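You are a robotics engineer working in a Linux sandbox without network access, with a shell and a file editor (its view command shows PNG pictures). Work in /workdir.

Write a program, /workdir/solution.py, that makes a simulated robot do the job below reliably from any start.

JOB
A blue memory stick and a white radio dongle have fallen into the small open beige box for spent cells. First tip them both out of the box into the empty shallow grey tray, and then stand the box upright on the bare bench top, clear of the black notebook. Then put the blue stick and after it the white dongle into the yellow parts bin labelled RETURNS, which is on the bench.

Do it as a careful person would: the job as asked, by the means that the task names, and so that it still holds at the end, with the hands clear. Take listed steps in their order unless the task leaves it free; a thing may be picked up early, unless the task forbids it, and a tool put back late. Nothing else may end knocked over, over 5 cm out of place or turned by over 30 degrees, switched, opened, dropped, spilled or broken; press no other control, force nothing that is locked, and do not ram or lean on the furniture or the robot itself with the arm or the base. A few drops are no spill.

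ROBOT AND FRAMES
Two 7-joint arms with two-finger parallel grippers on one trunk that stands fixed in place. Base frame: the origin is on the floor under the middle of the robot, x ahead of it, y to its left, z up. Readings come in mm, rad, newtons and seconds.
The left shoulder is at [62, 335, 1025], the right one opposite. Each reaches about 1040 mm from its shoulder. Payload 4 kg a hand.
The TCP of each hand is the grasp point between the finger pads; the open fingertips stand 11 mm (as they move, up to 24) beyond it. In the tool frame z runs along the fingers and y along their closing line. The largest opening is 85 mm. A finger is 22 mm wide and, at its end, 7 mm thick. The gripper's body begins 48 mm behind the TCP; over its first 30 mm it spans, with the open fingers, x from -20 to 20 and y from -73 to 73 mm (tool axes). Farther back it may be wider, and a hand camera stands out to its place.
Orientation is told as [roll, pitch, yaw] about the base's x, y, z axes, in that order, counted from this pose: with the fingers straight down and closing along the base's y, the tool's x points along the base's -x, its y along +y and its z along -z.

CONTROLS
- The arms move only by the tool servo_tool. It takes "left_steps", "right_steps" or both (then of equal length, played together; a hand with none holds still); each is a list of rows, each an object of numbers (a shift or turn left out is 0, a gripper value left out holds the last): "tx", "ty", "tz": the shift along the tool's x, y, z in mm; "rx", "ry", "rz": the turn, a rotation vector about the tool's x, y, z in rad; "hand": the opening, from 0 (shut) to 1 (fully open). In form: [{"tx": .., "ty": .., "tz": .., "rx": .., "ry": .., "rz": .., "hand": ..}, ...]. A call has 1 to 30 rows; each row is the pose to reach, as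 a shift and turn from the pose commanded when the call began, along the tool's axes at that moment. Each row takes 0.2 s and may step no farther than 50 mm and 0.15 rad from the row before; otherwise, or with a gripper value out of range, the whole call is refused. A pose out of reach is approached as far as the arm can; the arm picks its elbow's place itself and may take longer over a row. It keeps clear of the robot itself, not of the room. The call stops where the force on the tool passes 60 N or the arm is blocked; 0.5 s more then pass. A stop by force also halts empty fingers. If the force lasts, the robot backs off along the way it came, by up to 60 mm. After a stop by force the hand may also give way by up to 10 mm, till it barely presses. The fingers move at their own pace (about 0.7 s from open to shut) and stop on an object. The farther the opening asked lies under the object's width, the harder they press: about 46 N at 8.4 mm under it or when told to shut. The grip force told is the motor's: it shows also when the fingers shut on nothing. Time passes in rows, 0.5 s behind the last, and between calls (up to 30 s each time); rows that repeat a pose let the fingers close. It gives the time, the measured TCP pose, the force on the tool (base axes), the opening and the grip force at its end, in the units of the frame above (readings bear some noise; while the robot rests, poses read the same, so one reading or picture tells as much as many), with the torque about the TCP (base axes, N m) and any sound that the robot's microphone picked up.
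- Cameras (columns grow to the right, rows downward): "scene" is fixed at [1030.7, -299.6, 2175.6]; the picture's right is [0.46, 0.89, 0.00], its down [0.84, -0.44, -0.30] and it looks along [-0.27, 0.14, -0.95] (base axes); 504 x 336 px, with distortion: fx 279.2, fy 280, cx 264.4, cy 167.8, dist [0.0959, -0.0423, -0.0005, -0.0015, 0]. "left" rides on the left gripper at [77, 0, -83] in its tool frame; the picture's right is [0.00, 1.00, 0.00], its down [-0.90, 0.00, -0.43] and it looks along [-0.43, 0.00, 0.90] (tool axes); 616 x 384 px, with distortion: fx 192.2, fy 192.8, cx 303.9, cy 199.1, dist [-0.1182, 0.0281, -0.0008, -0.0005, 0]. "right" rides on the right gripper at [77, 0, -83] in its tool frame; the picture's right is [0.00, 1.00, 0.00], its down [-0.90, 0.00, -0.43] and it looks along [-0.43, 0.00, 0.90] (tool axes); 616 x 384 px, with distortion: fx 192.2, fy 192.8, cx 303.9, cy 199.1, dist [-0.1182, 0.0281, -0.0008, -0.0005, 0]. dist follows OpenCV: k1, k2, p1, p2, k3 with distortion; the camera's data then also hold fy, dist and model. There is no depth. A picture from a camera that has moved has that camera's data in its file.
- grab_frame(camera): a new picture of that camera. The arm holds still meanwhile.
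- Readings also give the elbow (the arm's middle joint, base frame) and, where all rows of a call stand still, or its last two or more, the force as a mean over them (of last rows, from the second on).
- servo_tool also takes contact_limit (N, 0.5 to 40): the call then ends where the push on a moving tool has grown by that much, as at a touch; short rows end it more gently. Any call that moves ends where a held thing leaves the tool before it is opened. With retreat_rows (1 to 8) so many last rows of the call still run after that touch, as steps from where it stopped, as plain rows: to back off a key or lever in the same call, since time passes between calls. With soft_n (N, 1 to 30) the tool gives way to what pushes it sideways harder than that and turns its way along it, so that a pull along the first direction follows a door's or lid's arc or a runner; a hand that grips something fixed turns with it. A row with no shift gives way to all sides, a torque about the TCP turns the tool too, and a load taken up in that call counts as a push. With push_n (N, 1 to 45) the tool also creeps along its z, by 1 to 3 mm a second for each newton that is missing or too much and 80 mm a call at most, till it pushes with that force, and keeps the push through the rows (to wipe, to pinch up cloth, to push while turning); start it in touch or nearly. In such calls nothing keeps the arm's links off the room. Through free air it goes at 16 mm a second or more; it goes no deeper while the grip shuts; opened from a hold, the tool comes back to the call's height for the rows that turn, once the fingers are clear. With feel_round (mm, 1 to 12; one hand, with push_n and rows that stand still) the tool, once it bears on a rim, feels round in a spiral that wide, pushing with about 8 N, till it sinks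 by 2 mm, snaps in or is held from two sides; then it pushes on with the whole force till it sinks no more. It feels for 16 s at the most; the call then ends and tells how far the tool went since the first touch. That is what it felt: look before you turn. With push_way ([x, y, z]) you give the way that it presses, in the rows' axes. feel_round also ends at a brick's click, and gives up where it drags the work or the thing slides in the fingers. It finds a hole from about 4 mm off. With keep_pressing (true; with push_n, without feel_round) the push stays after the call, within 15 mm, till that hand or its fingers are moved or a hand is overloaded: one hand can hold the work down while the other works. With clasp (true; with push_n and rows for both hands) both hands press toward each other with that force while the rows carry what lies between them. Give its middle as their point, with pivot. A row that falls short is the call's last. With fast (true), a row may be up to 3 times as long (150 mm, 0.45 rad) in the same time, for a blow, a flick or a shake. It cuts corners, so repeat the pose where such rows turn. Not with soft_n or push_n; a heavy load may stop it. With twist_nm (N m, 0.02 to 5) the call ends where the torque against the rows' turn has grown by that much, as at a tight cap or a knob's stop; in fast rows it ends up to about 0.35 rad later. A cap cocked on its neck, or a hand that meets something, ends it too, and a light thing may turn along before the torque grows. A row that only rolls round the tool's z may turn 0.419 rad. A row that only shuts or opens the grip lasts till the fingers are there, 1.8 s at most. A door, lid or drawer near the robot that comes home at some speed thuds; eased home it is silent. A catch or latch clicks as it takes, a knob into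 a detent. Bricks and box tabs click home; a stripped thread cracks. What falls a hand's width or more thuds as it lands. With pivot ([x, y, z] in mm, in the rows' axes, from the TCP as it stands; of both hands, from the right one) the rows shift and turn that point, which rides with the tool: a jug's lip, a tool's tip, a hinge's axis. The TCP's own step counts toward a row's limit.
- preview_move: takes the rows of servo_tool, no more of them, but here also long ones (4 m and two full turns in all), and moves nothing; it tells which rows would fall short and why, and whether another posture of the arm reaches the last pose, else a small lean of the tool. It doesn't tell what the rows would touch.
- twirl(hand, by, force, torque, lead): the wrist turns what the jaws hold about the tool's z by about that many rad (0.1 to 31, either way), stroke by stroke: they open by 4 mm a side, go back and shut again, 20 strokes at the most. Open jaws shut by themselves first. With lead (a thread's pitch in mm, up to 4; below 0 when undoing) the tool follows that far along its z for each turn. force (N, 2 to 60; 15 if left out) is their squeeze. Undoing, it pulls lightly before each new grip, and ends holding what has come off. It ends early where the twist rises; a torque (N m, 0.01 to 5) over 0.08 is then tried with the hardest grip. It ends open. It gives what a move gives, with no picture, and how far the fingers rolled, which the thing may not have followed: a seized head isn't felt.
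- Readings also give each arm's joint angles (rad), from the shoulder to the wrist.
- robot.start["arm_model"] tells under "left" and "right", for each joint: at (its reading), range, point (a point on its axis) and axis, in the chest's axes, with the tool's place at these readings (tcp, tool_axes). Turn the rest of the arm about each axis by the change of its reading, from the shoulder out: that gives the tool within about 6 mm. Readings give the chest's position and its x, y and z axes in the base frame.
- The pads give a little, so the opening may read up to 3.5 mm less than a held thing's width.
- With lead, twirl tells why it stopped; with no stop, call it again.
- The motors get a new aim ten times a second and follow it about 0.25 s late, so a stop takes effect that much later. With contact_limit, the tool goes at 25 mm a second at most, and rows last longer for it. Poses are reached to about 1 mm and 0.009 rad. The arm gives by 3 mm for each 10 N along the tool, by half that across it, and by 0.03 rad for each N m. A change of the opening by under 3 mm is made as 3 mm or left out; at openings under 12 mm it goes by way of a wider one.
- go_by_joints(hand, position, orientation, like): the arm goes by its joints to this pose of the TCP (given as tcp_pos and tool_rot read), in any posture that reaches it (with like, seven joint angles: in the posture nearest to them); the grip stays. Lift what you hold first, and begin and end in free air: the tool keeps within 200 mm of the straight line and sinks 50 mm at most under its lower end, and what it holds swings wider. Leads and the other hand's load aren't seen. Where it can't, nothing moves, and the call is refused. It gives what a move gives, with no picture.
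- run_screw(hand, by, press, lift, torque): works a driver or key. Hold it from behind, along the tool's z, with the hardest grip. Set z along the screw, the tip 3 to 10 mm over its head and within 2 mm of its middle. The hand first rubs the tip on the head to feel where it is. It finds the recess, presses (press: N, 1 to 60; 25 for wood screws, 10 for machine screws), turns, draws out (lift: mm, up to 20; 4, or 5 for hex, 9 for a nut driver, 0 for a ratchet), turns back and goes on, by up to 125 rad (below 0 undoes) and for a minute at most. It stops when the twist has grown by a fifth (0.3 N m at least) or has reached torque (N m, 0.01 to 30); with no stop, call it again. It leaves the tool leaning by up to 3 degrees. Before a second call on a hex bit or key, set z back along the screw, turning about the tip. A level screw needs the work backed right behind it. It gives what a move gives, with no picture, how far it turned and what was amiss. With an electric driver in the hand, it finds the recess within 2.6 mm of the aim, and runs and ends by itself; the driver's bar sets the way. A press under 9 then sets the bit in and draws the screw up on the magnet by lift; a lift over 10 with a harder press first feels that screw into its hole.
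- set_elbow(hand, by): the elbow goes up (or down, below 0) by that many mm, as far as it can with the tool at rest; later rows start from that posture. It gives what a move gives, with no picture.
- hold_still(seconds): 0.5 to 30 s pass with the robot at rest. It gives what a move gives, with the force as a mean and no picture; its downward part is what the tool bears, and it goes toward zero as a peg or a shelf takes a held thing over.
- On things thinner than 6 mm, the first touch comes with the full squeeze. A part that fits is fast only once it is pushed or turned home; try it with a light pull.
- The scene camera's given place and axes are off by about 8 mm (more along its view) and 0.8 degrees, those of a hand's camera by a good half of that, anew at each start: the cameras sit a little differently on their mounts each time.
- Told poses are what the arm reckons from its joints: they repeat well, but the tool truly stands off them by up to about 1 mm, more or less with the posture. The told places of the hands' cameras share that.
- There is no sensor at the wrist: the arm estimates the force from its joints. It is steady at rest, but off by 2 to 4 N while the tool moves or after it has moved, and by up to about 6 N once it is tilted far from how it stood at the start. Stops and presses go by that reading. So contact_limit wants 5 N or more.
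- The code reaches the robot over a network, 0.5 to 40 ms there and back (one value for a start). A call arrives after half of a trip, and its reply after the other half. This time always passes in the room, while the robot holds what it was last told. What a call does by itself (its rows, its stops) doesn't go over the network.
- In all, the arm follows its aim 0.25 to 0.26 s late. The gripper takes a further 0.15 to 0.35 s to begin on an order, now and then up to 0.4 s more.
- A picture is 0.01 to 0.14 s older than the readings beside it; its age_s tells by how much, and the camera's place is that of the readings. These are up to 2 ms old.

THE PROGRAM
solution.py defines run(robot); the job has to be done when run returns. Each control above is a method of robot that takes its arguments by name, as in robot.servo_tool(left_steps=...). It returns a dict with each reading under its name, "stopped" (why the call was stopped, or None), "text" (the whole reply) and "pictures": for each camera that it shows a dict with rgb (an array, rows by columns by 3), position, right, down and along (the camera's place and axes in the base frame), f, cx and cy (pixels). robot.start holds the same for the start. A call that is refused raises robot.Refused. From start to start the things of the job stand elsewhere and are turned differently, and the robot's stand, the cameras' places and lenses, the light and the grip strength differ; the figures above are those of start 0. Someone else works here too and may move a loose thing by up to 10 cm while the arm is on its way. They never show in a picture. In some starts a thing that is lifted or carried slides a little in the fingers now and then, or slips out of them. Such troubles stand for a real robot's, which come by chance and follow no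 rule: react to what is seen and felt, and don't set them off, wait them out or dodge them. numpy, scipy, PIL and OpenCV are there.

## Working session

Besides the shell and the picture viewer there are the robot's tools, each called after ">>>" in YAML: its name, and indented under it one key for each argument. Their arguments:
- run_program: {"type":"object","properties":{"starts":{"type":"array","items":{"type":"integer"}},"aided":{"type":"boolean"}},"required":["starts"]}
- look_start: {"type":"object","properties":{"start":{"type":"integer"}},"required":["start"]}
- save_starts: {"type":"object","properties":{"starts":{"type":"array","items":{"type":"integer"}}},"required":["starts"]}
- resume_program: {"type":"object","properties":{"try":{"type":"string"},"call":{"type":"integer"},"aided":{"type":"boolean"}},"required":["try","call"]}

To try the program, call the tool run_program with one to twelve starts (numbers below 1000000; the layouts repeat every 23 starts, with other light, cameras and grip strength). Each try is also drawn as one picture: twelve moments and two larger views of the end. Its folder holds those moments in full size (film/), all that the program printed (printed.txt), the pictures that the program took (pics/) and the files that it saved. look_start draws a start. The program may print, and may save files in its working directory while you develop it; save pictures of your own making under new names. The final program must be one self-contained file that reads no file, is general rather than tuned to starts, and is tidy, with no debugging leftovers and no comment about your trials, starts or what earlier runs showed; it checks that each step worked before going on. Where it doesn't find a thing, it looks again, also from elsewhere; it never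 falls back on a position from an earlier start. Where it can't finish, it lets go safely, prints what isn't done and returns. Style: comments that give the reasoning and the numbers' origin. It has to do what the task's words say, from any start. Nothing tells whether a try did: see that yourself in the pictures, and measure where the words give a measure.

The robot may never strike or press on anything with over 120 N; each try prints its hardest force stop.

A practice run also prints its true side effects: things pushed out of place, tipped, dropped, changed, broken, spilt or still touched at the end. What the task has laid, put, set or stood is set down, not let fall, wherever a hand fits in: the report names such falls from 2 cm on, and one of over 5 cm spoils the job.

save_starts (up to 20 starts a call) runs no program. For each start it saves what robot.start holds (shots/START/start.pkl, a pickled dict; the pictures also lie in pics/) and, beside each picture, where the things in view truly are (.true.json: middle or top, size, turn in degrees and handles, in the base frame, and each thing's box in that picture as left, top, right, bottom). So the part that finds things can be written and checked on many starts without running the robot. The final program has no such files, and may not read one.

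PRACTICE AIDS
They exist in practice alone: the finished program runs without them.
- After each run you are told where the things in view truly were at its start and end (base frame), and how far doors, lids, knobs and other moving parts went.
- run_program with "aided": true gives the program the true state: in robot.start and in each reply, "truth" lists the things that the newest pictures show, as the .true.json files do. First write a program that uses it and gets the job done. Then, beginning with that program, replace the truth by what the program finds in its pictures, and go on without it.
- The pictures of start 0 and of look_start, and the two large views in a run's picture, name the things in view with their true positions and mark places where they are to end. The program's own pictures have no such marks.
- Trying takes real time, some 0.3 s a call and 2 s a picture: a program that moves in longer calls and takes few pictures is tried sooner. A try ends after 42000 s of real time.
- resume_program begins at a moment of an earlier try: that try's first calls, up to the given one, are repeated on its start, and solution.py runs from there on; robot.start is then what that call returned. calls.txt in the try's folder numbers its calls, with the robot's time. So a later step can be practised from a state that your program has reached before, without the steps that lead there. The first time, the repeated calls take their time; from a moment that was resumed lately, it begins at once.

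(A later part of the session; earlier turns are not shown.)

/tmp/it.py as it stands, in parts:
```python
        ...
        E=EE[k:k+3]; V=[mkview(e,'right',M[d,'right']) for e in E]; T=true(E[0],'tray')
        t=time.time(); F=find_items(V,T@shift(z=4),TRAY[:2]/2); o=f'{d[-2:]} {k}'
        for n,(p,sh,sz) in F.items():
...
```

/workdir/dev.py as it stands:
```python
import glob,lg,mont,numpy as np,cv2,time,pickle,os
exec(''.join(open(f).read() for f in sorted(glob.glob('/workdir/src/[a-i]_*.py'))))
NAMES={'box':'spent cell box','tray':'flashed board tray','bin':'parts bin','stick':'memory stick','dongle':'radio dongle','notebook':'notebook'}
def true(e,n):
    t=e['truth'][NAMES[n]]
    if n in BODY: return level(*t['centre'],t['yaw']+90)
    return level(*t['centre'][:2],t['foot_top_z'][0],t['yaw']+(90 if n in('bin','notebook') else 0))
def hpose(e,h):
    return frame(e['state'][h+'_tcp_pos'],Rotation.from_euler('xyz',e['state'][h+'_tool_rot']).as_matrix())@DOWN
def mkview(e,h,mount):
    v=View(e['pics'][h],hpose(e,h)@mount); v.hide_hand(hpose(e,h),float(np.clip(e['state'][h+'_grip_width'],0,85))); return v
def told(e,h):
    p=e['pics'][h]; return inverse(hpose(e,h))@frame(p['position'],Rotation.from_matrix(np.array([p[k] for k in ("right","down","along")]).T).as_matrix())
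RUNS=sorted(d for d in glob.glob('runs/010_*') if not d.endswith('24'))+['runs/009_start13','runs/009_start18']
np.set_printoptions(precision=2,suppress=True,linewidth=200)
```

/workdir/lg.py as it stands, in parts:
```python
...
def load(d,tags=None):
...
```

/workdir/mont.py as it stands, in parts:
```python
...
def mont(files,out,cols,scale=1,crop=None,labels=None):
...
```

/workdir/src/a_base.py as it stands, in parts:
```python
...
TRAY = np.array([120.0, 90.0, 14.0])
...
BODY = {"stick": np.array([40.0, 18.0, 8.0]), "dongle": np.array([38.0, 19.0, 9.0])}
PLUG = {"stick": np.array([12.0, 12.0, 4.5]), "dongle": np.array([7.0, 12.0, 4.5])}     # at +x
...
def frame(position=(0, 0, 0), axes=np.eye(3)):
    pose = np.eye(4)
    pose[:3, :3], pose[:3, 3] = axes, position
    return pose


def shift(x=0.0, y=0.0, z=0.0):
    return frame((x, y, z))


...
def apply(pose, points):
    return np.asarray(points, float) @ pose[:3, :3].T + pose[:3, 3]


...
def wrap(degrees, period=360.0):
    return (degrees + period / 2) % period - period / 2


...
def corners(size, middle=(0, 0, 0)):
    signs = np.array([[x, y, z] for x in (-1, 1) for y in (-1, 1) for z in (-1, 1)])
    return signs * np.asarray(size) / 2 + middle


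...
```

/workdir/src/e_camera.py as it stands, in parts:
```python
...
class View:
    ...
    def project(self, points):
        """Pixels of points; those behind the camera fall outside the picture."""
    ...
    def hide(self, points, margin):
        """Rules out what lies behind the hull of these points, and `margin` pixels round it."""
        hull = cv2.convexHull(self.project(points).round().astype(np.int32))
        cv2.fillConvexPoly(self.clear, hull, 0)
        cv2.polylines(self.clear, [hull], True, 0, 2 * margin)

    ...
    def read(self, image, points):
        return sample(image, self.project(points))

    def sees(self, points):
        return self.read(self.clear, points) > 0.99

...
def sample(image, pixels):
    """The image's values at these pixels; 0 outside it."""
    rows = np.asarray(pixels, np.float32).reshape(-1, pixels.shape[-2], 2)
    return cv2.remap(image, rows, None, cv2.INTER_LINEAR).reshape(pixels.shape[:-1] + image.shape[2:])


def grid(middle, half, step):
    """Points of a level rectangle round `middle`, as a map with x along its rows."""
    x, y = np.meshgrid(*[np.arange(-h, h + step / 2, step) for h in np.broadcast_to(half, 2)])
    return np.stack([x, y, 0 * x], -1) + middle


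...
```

View /workdir/m1.png

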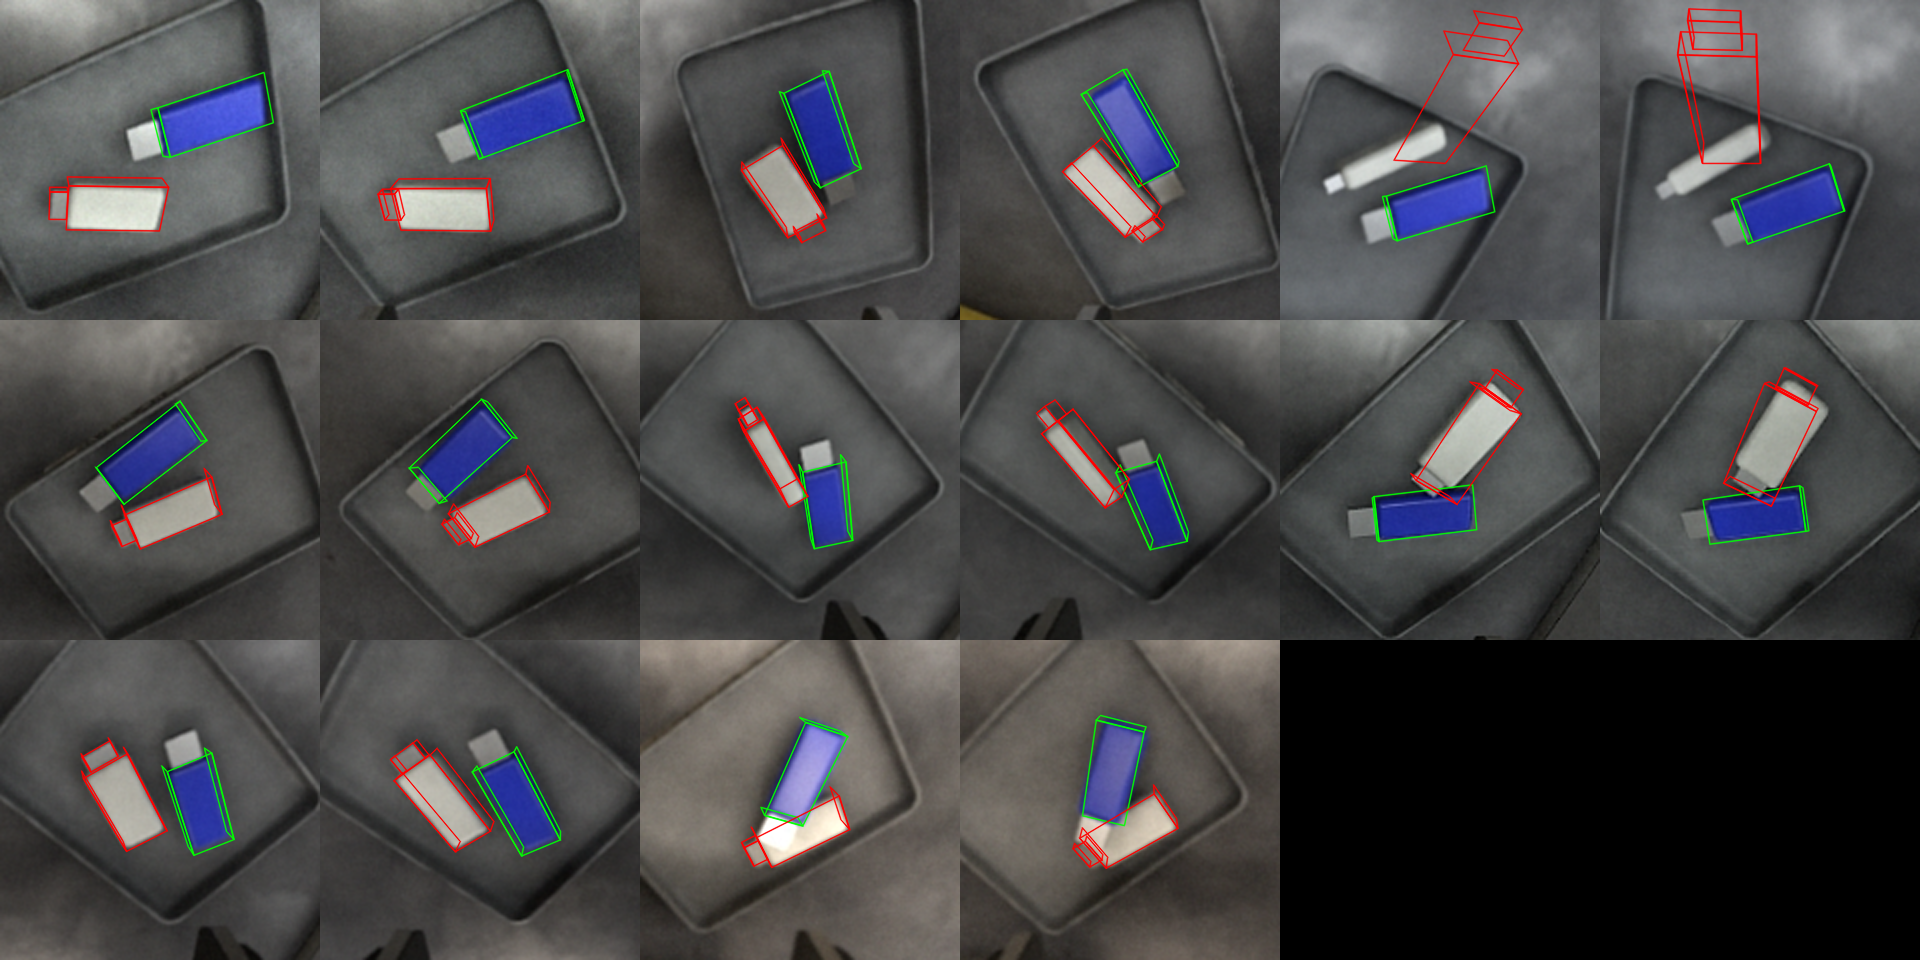

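```bash
cd /workdir && cat > src/g_items.py <<'E'


# ---------------------------------------------------------------------------------------------
# Finding the stick and the dongle. They may lie flat, on edge, or aslant on something.
# ---------------------------------------------------------------------------------------------
# The faces of a block by its `corners`, each anticlockwise from outside; the -x face comes first.
FACES = np.array([[0, 1, 3, 2], [4, 6, 7, 5], [0, 4, 5, 1], [2, 3, 7, 6], [0, 2, 6, 4], [1, 5, 7, 3]])


def plug_corners(name, end=1):
    return corners(PLUG[name], (end * (BODY[name][0] + PLUG[name][0]) / 2, 0, 0))


def blueness(view):
    """Blue's excess over the other colours, in units of the room's brightness. The room is
    mostly grey, so its median colour gives the white balance."""
    pixels = view.rgb[view.clear > 0] + 8
    usual = np.median(pixels / pixels[:, 1:2], 0) * np.median(pixels[:, 1])
    red, green, blue = ((cv2.GaussianBlur(view.rgb, None, 0.6) + 8) / usual).transpose(2, 0, 1)
    return np.clip(blue - np.maximum(red, green) - 0.08, 0, 0.7)


def whiteness(view, near):
    """The excess of brightness over the ground round a place, in units of the ground's. What is
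    wider than 30 mm, as glare is, counts as ground."""
    points = grid(near, 35, 1.5).reshape(-1, 3)
    grey = cv2.GaussianBlur(view.rgb.mean(2), None, 0.6) + 8
    if view.sees(points).sum() < 200:
        return 0 * grey
    width = int(30 * view.focal[0] / np.linalg.norm(near - view.pose[:3, 3])) | 1
    disc = cv2.getStructuringElement(cv2.MORPH_ELLIPSE, (width, width))
    broad = cv2.morphologyEx(cv2.GaussianBlur(grey, None, 2), cv2.MORPH_OPEN, disc)
    usual, top = np.percentile(view.read(grey, points)[view.sees(points)], [55, 96])
    return np.maximum(np.minimum(grey, top) / np.maximum(broad, usual) - 1.05, 0).astype(np.float32)


def face_sums(view, running, shapes, faces):
    """The sums of an image over each face that is turned to the camera. `running` holds the
    image's running sums along its rows, so a walk round a face's edges adds up its inside."""
    starts = view.project(shapes)[:, faces]
    sides = np.roll(starts, -1, 2) - starts
    places = starts[..., None, :] + sides[..., None, :] * (np.arange(12)[:, None] + 0.5) / 12
    places = np.clip(places - [0.5, 0], 0, np.subtract(running.shape[1::-1], 1))
    values = sample(running, places.reshape(len(shapes), -1, 2)).reshape(*places.shape[:-1], -1)
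    facing = (starts[..., 0] * sides[..., 1]).sum(2) < 0
    return -(values.mean(3) * sides[..., 1:]).sum(2) * facing[..., None]


def fit_item(name, views, images, weights, near, ground):
    """The pose at which an item's faces, each with a level of its own, best explain the images
    of its colour, and how strongly it shows there. `weights` is 0 where it may be hidden."""
    running = [np.cumsum(np.dstack([image * weight, weight]), 1, np.float32)
               for image, weight in zip(images, weights)]
    shape = np.vstack([corners(BODY[name] - 0.6), plug_corners(name)])  # less its rounded edges
    faces = FACES if name == "stick" else np.vstack([FACES, FACES[1:] + 8])

    def placed(x):
        """x holds shifts along x and y, the lowest corner's height, and yaw, slope and roll."""
        axes = Rotation.from_euler("ZYX", x[:, 3:], degrees=True).as_matrix()
        points = shape @ axes.transpose(0, 2, 1)
        middle = np.c_[near[:2] + x[:, :2], ground + 0.3 + x[:, 2] - points[:, :8, 2].min(1)]
        return points + middle[:, None], axes, middle

    def sums(x):
        points = placed(x)[0]
        return np.array([face_sums(v, r, points, faces) for v, r in zip(views, running)]).T

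    def cost(x):
        colour, area = np.maximum(sums(x.T), 0)
        # Most often an item rests on a face; that decides where the pictures hardly do.
        lean, lift = np.hypot(x[4], wrap(x[5], 90)), np.maximum(np.abs(x[2]) - 1, 0)
        doubt = 0.02 * np.tanh(lean / 10) + 0.02 * np.tanh(lift / 3)
        return -(np.minimum(colour, 2 * area) ** 2 / (area + 15)).sum((0, 2)) * (1 - doubt)

    fits = [optimize.differential_evolution(
        cost, [(-22, 22), (-22, 22), (-1.5, 15), yaws, (-40, 40), rolls], popsize=12, maxiter=90,
        tol=2e-4, recombination=0.9, seed=0, polish=False, vectorized=True, updating="deferred")
        for yaws in [(-10, 190)] + [(170, 370)] * (name == "dongle") for rolls in ((-50, 50), (40, 140))]
    best = min(fits, key=lambda fit: fit.fun).x[None]
    _, axes, middle = placed(best)
    colour, area = sums(best)[:, :6].sum((1, 2, 3))
    return frame(middle[0], axes[0]), colour / (area + 50), area / len(views)


def strongest_patch(views, images, plane, allowed):
    """Where most of the images, redrawn on a plane of 1.5 mm cells, show a small patch."""
    drawn = []
    for view, image in zip(views, images):
        top = cv2.morphologyEx(view.read(image, plane), cv2.MORPH_OPEN, np.ones((3, 3)))
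        top = cv2.morphologyEx(top, cv2.MORPH_TOPHAT, cv2.getStructuringElement(cv2.MORPH_ELLIPSE, (21, 21)))
        drawn.append(cv2.GaussianBlur(top * view.sees(plane), None, 6))
    patch = np.sqrt(np.maximum(drawn, 0)).sum(0) * allowed
    return plane[np.unravel_index(np.argmax(patch), patch.shape)]


def find_items(views, area, half):
    """The items within `half` of the origin of `area`, which lies on the ground, by name."""
    ground = area[2, 3]
    local = grid([0, 0, 8], np.add(half, 30), 1.5)
    plane, allowed = apply(area, local), (np.abs(local[..., :2]) <= half).all(-1)
    blues = [blueness(view) for view in views]
    found = {}
    near = strongest_patch(views, blues, plane, allowed)
    weights = [view.clear * (1 - (whiteness(view, near) > 0.3) * (blue < 0.05)) for view, blue in zip(views, blues)]
    pose, share, size = fit_item("stick", views, blues, weights, near, ground)
    found["stick"] = pose, share, size
    if share > 0.2:
        views = [copy.copy(view) for view in views]
        for view in views:
            view.clear = view.clear.copy()
            for end in (-1, 1):     # the stick's plug can shine as white as the dongle
                view.hide(apply(pose, plug_corners("stick", end)), 1)
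    weights = [view.clear * (blue < 0.1) for view, blue in zip(views, blues)]
    near = strongest_patch(views, [np.maximum(v.shade, np.median(v.read(v.shade, plane)[allowed])) * 1 for v in views], plane, allowed)
    found["dongle"] = fit_item("dongle", views, [whiteness(v, near) for v in views], weights, near, ground)
    return found
E
sed -i "s/F=find_items(V,T@shift(z=4),TRAY\[:2\]\/2)/T=T@shift(z=find_tray(V,910,T[:2,3],np.array([20,20]))[2,3]-910.7); F=find_items(V,T@shift(z=4),TRAY[:2]\/2)/" /tmp/it.py; python3 - < /tmp/it.py
```

```text
23 0 | stick 0.67 1273 [-0.8  0.2  0.5] -1 [ 0. -6.] t90 [914.0, 922.0] | dongle 0.64 1146 [-0.6 -0.1 -0.2] 1 [-0. -1.] t90 [914.0, 923.0] 5.2
23 3 | stick 0.00 9031 | dongle 0.58 1140 [-0.7 -0.2  0.2] 1 [-0. -2.] t90 [914.0, 923.0] 4.4
25 0 | stick 0.67 1018 [-1.1 -0.8  0. ] 0 [ 1. -0.] t90 [914.0, 922.0] | dongle 0.84 809 [-0.4 -0.5 -0.8] -1 [0. 0.] t90 [914.0, 923.0] 3.5
25 3 | stick 0.00 396 | dongle 0.76 808 [-0.1 -0.4 -0.9] -1 [0. 0.] t90 [914.0, 923.0] 3.4
28 0 | stick 0.67 1049 [ 0.6 -0.4 -0.2] -0 [-0. -5.] t90 [914.0, 922.0] | dongle 0.65 765 [ 2.5 -7.6  3.1] -63 [-12.  41.] t90 [914.0, 933.0] 3.8
28 3 | stick 0.67 1037 | dongle 0.64 783 [ 2.8 -7.   2.9] 59 [-11.  41.] t90 [914.0, 933.0] 3.6
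31 0 | stick 0.67 983 [ 0.5  0.3 -0.7] 1 [ 0. -0.] t90 [914.0, 922.0] | dongle 0.72 782 [ 0.2  0.3 -0.3] 0 [ 0. -3.] t90 [914.0, 923.0] 2.8
31 3 | stick 0.00 4841 | dongle 0.68 790 [-0.3 -0.1  0.3] 0 [ 0. -3.] t90 [914.0, 923.0] 2.6
32 0 | stick 0.65 685 [ 0.3 -0.9 -0.3] -1 [-0.  0.] t90 [914.0, 922.0] | dongle 0.44 72 [ 0.4 -0.4  0.1] -84 [-0. 90.] t90 [914.0, 933.0] 3.1
32 3 | stick 0.00 953 | dongle 0.42 78 [-0.1  0.6  0. ] -55 [-0. 90.] t90 [914.0, 933.0] 3.6
34 0 | stick 0.61 949 [-1.1  0.7  1.3] 0 [ 0. -1.] t90 [914.0, 922.0] | dongle 0.91 1147 [-0.5  1.6  1.2] 0 [ 0. -0.] t90 [914.0, 923.0] 4.6
34 3 | stick 0.01 444 | dongle 0.87 1154 [-1.4  0.9  1.1] 1 [ 1. -1.] t90 [914.0, 923.0] 4.2
13 0 | stick 0.66 848 [-1.3  1.1 -1. ] 1 [ 0. -0.] t90 [914.0, 922.0] | dongle 0.86 870 [-1.1  1.3 -0.5] -0 [-1. -0.] t90 [914.0, 923.0] 3.1
13 3 | stick 0.66 862 | dongle 0.83 878 [-1.1  1.7 -0.4] -1 [-1. -1.] t90 [914.0, 923.0] 2.9
18 0 | stick 0.65 995 [ 0.6  0.  -2.2] -2 [ 6. -5.] t99 [914.0, 932.0] | dongle 0.88 543 [ 0.6 -0.4 -0.5] -1 [-0. -1.] t90 [914.0, 923.0] 3.4
18 3 | stick 0.00 8093 | dongle 0.83 699 [ 0.7 -0.1  0.4] -0 [ 0. -4.] t90 [914.0, 923.0] 2.3
```

```bash
cd /workdir && python3 - <<'E'
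s=open('/workdir/src/g_items.py').read()
s=s.replace('''    running = [np.cumsum(np.dstack([image * weight, weight]), 1, np.float32)
               for image, weight in zip(images, weights)]
''','''    running = []
    for view, image, weight in zip(views, images, weights):
        layers = cv2.GaussianBlur(np.dstack([image * weight, weight]).astype(np.float32), None, 0.6)
        rows = np.cumsum(layers, 1)
        # Counted from the item's own column, the sums stay small and smooth round it.
        running.append(rows - rows[:, [int(np.clip(view.project(near)[0], 0, rows.shape[1] - 1))]])
''')
open('/workdir/src/g_items.py','w').write(s)
E
python3 - < /tmp/it.py
```

```text
23 0 | stick 0.67 1271 [-0.7  0.2  0.6] -0 [ 0. -6.] t90 [914.0, 922.0] | dongle 0.64 1134 [-0.4 -0.1 -0.1] 0 [ 0. -1.] t90 [914.0, 923.0] 3.7
23 3 | stick 0.00 9031 | dongle 0.58 1138 [-0.6 -0.2  0. ] 0 [-0. -0.] t90 [914.0, 923.0] 2.4
25 0 | stick 0.67 1019 [-1.2 -0.7  0.3] 1 [0. 0.] t90 [914.0, 922.0] | dongle 0.83 810 [-0.3 -0.5 -0.7] -0 [0. 0.] t90 [914.0, 923.0] 2.3
25 3 | stick 0.00 396 | dongle 0.76 807 [-0.2 -0.4 -0.9] -1 [0. 0.] t90 [914.0, 923.0] 2.4
28 0 | stick 0.67 1048 [ 0.6 -0.4 -0.2] -0 [-0. -5.] t90 [914.0, 922.0] | dongle 0.65 774 [ 2.5 -7.5  3.2] -62 [-13.  41.] t90 [914.0, 933.0] 4.1
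28 3 | stick 0.67 1039 | dongle 0.63 785 [ 2.7 -7.   3. ] 59 [-12.  41.] t90 [914.0, 933.0] 3.7
31 0 | stick 0.67 984 [ 0.5  0.3 -0.7] 1 [ 0. -0.] t90 [914.0, 922.0] | dongle 0.70 796 [ 0.6  0.4 -0.5] 0 [0. 0.] t90 [914.0, 923.0] 2.7
31 3 | stick 0.00 4841 | dongle 0.68 795 [-0.2 -0.1  0.3] 0 [ 0. -2.] t90 [914.0, 923.0] 2.0
32 0 | stick 0.65 684 [ 0.2 -0.9  0.2] -0 [0. 0.] t90 [914.0, 922.0] | dongle 0.47 72 [ 0.  -0.7  0. ] -85 [-0. 90.] t90 [914.0, 933.0] 2.9
32 3 | stick 0.00 953 | dongle 0.45 79 [-0.5  0.2  0.2] -56 [ 0. 90.] t90 [914.0, 933.0] 3.1
34 0 | stick 0.61 941 [-0.8  0.7  0.7] -0 [-0. -1.] t90 [914.0, 922.0] | dongle 0.90 1136 [-0.5  1.8  0.6] 0 [ 0. -0.] t90 [914.0, 923.0] 3.3
34 3 | stick 0.00 364 | dongle 0.86 1141 [-0.4  0.8  0.6] 0 [-0. -0.] t90 [914.0, 923.0] 2.9
13 0 | stick 0.66 852 [-1.4  1.  -0.4] 0 [ 0. -0.] t90 [914.0, 922.0] | dongle 0.86 872 [-0.9  1.3 -0.6] -0 [-0. -0.] t90 [914.0, 923.0] 3.4
13 3 | stick 0.65 864 | dongle 0.83 876 [-1.2  1.8 -0.1] -1 [-1. -1.] t90 [914.0, 923.0] 3.5
18 0 | stick 0.64 982 [ 0.8  0.1 -2.4] 2 [-4.  4.] t99 [914.0, 932.0] | dongle 0.87 525 [ 0.6 -0.2 -0.7] -1 [-0. -0.] t90 [914.0, 923.0] 3.8
18 3 | stick 0.00 8093 | dongle 0.81 716 [ 1.  -0.2  0.4] -0 [ 0. -2.] t90 [914.0, 923.0] 2.1
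```

View /workdir/m1.png

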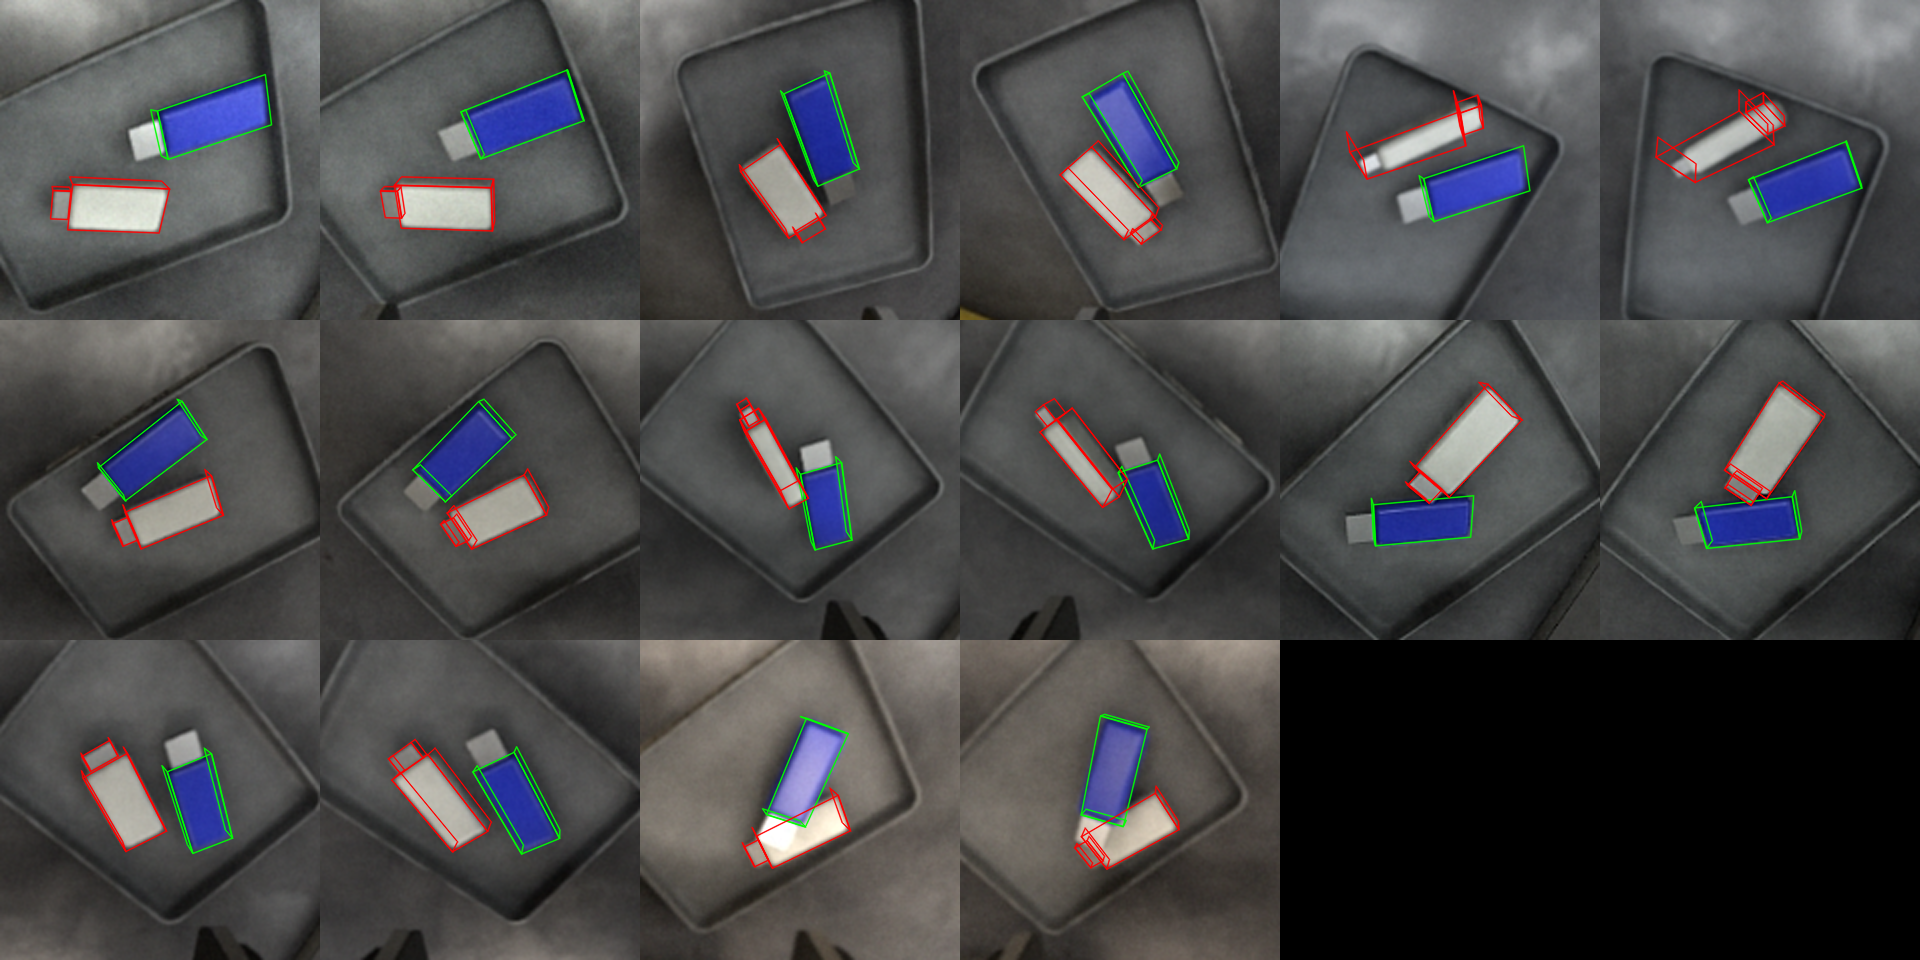

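```bash
cd /workdir && python3 - <<'E'
s=open('/workdir/src/g_items.py').read()
s=s.replace("np.clip(blue - np.maximum(red, green) - 0.08, 0, 0.7)","np.clip(blue - 1.15 * np.maximum(red, green), 0, 0.6)")
a=s.index("    fits = [optimize.differential_evolution("); b=s.index("    best = min(fits")
s=s[:a]+'''    resting = [[(-1.5, 1.5), (-2, 2), (roll - 2, roll + 2)] for roll in (0, 90)]
    aslant = [[(-1.5, 15), (-40, 40), (roll - 50, roll + 50)] for roll in (0, 90)]
    headings = [(-10, 190)] if name == "stick" else [(-10, 190), (170, 370)]
    fits = [optimize.differential_evolution(
        cost, [(-22, 22), (-22, 22), lifts, yaws, slopes, rolls], popsize=10, maxiter=80, tol=5e-4,
        recombination=0.9, seed=0, polish=False, vectorized=True, updating="deferred")
        for yaws in headings for lifts, slopes, rolls in resting + aslant]
'''+s[b:]
open('/workdir/src/g_items.py','w').write(s)
E
python3 - < /tmp/it.py
```

```text
23 0 | stick 0.58 1267 [-0.8  0.3  0.4] -1 [-0. -6.] t90 [914.0, 922.0] | dongle 0.64 1135 [-0.6 -0.1  0. ] 0 [-0. -1.] t90 [914.0, 923.0] 3.2
23 3 | stick 0.00 2386 | dongle 0.58 1139 [-0.6 -0.2  0.1] 0 [-0. -1.] t90 [914.0, 923.0] 2.4
25 0 | stick 0.58 1016 [-1.3 -0.8  0.2] 1 [ 0. -0.] t90 [914.0, 922.0] | dongle 0.84 808 [-0.4 -0.5 -0.8] -1 [ 0. -0.] t90 [914.0, 923.0] 3.1
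25 3 | stick 0.00 420 | dongle 0.76 808 [-0.1 -0.4 -0.9] -1 [ 0. -0.] t90 [914.0, 923.0] 2.6
28 0 | stick 0.57 1050 [ 0.5 -0.4 -0.1] -0 [-0. -6.] t90 [914.0, 922.0] | dongle 0.64 869 [ 1.8 -4.8  7.1] -63 [-29.  92.] t90 [914.0, 933.0] 4.4
28 3 | stick 0.57 1045 | dongle 0.63 794 [ 2.9 -6.9  3. ] 59 [-12.  40.] t90 [914.0, 933.0] 4.1
31 0 | stick 0.58 984 [ 0.4  0.2 -0.7] 1 [ 0. -0.] t90 [914.0, 922.0] | dongle 0.70 795 [ 0.5  0.4 -0.4] 0 [-0. -0.] t90 [914.0, 923.0] 3.5
31 3 | stick 0.00 1526 | dongle 0.67 795 [-0.2  0.   0.1] 0 [ 0. -2.] t90 [914.0, 923.0] 3.1
32 0 | stick 0.56 682 [ 0.4 -1.   0.1] -0 [-0.  0.] t90 [914.0, 922.0] | dongle 0.46 74 [ 0.  -0.7 -0. ] -84 [-0. 90.] t90 [914.0, 933.0] 3.2
32 3 | stick 0.00 726 | dongle 0.41 78 [0.1 0.6 0. ] -55 [-0. 90.] t90 [914.0, 933.0] 2.5
34 0 | stick 0.54 954 [-0.9  0.7  0.9] -1 [ 0. -3.] t90 [914.0, 922.0] | dongle 0.90 1139 [-0.5  1.7  0.8] 0 [-0. -0.] t90 [914.0, 923.0] 3.6
34 3 | stick 0.00 322 | dongle 0.86 1142 [-0.4  0.8  0.7] 0 [-0. -0.] t90 [914.0, 923.0] 3.1
13 0 | stick 0.57 850 [-1.4  1.  -0.6] 1 [0. 0.] t90 [914.0, 922.0] | dongle 0.86 871 [-0.9  1.4 -0.7] -0 [-0. -0.] t90 [914.0, 923.0] 2.8
13 3 | stick 0.56 864 | dongle 0.83 879 [-1.1  1.8 -0.4] -1 [-1. -0.] t90 [914.0, 923.0] 3.1
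18 0 | stick 0.55 1000 [ 0.8 -0.  -2.2] -2 [ 8. -7.] t99 [914.0, 932.0] | dongle 0.87 551 [ 0.6 -0.3 -0.6] -1 [-0. -0.] t90 [914.0, 923.0] 4.5
18 3 | stick 0.00 1865 | dongle 0.81 716 [ 1.  -0.   0.1] 0 [ 0. -1.] t90 [914.0, 923.0] 2.8
```

```bash
cd /workdir && python3 - <<'E'
import dev
from dev import *
M=pickle.load(open('mounts.pkl','rb')); ims=[]
f0=dev.fit_item
def spy(name,views,images,weights,near,ground):
    r=f0(name,views,images,weights,near,ground)
    if name=='dongle':
        print(near,r)
        for v,i,w in zip(views,images,weights):
            u=v.project(near).astype(int); im=np.dstack([(1-w)*150,i*250,i*250]).clip(0,255).astype(np.uint8)
            cv2.circle(im,tuple(u),1,(0,0,255),-1)
            ims.append(cv2.copyMakeBorder(im,80,80,80,80,0)[u[1]:u[1]+160,u[0]:u[0]+160])
    return r
dev.fit_item=spy
for d in ('runs/010_start28','runs/010_start32'):
    L=lg.load(d,tags=['items']); E=[e for e in L if e['tag']=='items'][:3]
    V=[mkview(e,'right',M[d,'right']) for e in E]; T=true(E[0],'tray'); find_items(V,T@shift(z=4),TRAY[:2]/2); print(true(E[0],'dongle')[:3,3])
mont.mont(ims,'m1.png',6,scale=2)
E
```

```text
[540.89 -31.02 922.  ] (array([[ -0.41,   0.28,   0.87, 538.79],
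       [  0.76,  -0.42,   0.49, -34.71],
       [  0.5 ,   0.86,  -0.04, 930.33],
       [  0.  ,   0.  ,   0.  ,   1.  ]]), np.float64(0.6421518571808587), np.float64(870.7125358838352))
[537. -30. 923.]
[411.75 -62.06 922.  ] (array([[ -0.69,   0.  ,  -0.73, 408.31],
       [ -0.73,   0.  ,   0.69, -61.6 ],
       [  0.  ,   1.  ,   0.  , 922.54],
       [  0.  ,   0.  ,   0.  ,   1.  ]]), np.float64(0.45689044264389117), np.float64(73.51947370390349))
[408. -61. 923.]
```

View /workdir/m1.png

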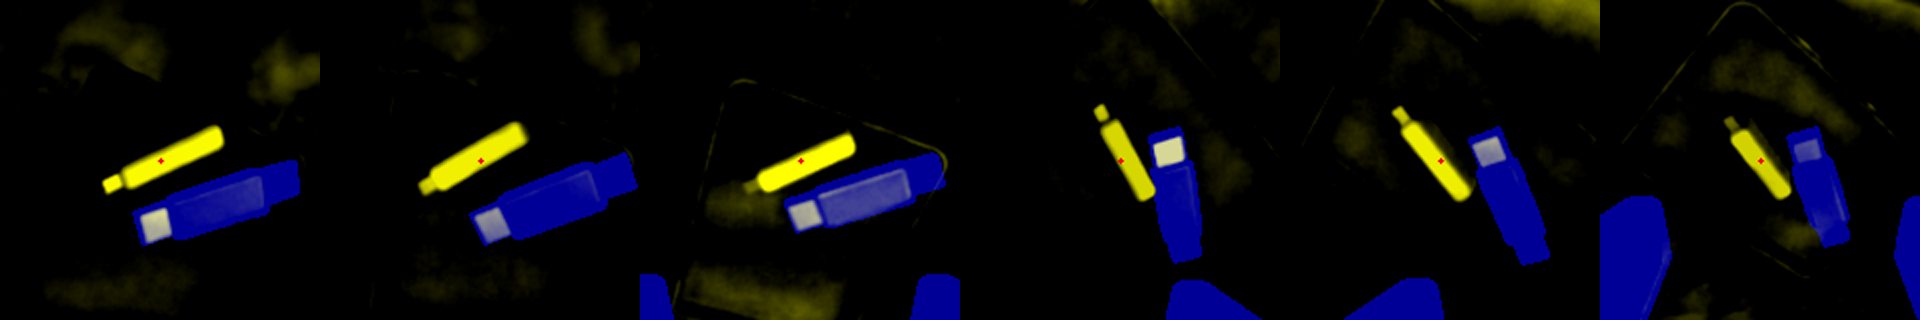

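```bash
cd /workdir && ls && wc -l src/*.py && cat src/a_base.py
```

```text
cam.py
dev.py
devlib.py
exp1.py
exp2.py
exp3.py
lg.py
m1.png
m2.png
mont.py
mounts.pkl
mounts_true.pkl
pics
runs
shots
solution.py
src
start0
tl.py
tr.py
  109 src/a_base.py
  128 src/aided.py
  226 src/c_motion.py
   40 src/d_plan.py
  130 src/e_camera.py
  203 src/f_things.py
  123 src/g_items.py
   29 src/z_spy.py
  988 total
import copy
import itertools

import cv2
import numpy as np
from scipy import fft, ndimage, optimize
from scipy.spatial.transform import Rotation

# ---------------------------------------------------------------------------------------------
# The things, in mm. A thing's frame lies in the middle of its foot (stick and dongle: in the
# middle of the plastic body), with x along its length and z up.
# ---------------------------------------------------------------------------------------------
BOX = np.array([90.0, 70.0, 60.0])
TRAY = np.array([120.0, 90.0, 14.0])
BIN = np.array([235.0, 150.0, 125.0])
NOTEBOOK = np.array([210.0, 155.0, 13.0])
BODY = {"stick": np.array([40.0, 18.0, 8.0]), "dongle": np.array([38.0, 19.0, 9.0])}
PLUG = {"stick": np.array([12.0, 12.0, 4.5]), "dongle": np.array([7.0, 12.0, 4.5])}     # at +x
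TRAY_FLOOR, TRAY_WALL = 4.0, 2.5            # thicknesses
BOX_FLOOR = 4.0
BIN_FLOOR, BIN_WALL = 4.0, 8.0              # the wall is reckoned with its ribs
BIN_FRONT = 68.0                            # height of the low, labelled end (at -x)
BIN_LEDGE = 16.0                            # the hanging ledge on the high end reaches in so far

# ---------------------------------------------------------------------------------------------
# The robot
# ---------------------------------------------------------------------------------------------
SIDE = {"left": 1.0, "right": -1.0}
SHOULDER = {hand: np.array([62.0, 335.0 * side, 1025.0]) for hand, side in SIDE.items()}
WRIST_BACK = 310.0      # from the TCP back to the wrist's bending joint (arm_model)
ARM_REACH = 722.0       # shoulder to that joint: 421 + 314 (arm_model), less a little bend
FULL_OPEN = 85.0
FINGER = np.array([22.0, 7.5])              # a fingertip's width and thickness


# ---------------------------------------------------------------------------------------------
# Poses are 4 x 4 matrices; angles are in degrees.
# ---------------------------------------------------------------------------------------------
def frame(position=(0, 0, 0), axes=np.eye(3)):
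    pose = np.eye(4)
    pose[:3, :3], pose[:3, 3] = axes, position
    return pose


def shift(x=0.0, y=0.0, z=0.0):
    return frame((x, y, z))


def turn(axis, degrees):
    return frame(axes=Rotation.from_euler(axis, degrees, degrees=True).as_matrix())


def nudge(six):
    """The pose of a shift (mm) and a rotation vector (rad)."""
    return frame(six[:3], cv2.Rodrigues(np.asarray(six[3:], float))[0])


def six_of(pose):
    return np.r_[pose[:3, 3], Rotation.from_matrix(pose[:3, :3]).as_rotvec()]


def inverse(pose):
    return frame(-pose[:3, :3].T @ pose[:3, 3], pose[:3, :3].T)


def apply(pose, points):
    return np.asarray(points, float) @ pose[:3, :3].T + pose[:3, 3]


def level(x, y, z, yaw=0.0):
    return shift(x, y, z) @ turn("z", yaw)


def yaw_of(pose):
    return np.degrees(np.arctan2(pose[1, 0], pose[0, 0]))


def apart(a, b):
    """Distance (mm) and angle (degrees) between two poses."""
    six = six_of(inverse(a) @ b)
    return np.linalg.norm(six[:3]), np.degrees(np.linalg.norm(six[3:]))


def wrap(degrees, period=360.0):
    return (degrees + period / 2) % period - period / 2


DOWN = frame(axes=np.diag([-1.0, 1.0, -1.0]))       # the tool with its fingers straight down


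def tool(position, yaw, pitch=0.0):
    """A tool pose. With a pitch above 0 the fingers swing under the camera, which rises."""
    return level(*position, yaw) @ turn("y", pitch) @ DOWN


def corners(size, middle=(0, 0, 0)):
    signs = np.array([[x, y, z] for x in (-1, 1) for y in (-1, 1) for z in (-1, 1)])
    return signs * np.asarray(size) / 2 + middle


def skin(size, middle=(0, 0, 0), gap=8.0):
    """Points all over the faces of a block."""
    axes = [np.linspace(-s / 2, s / 2, int(np.ceil(s / gap)) + 1) for s in size]
    points = np.stack(np.meshgrid(*axes), -1).reshape(-1, 3)
    return points[(np.abs(points) >= np.asarray(size) / 2 - 1e-6).any(1)] + middle


class Trouble(Exception):
    """A step can't be done; the text tells why."""
```

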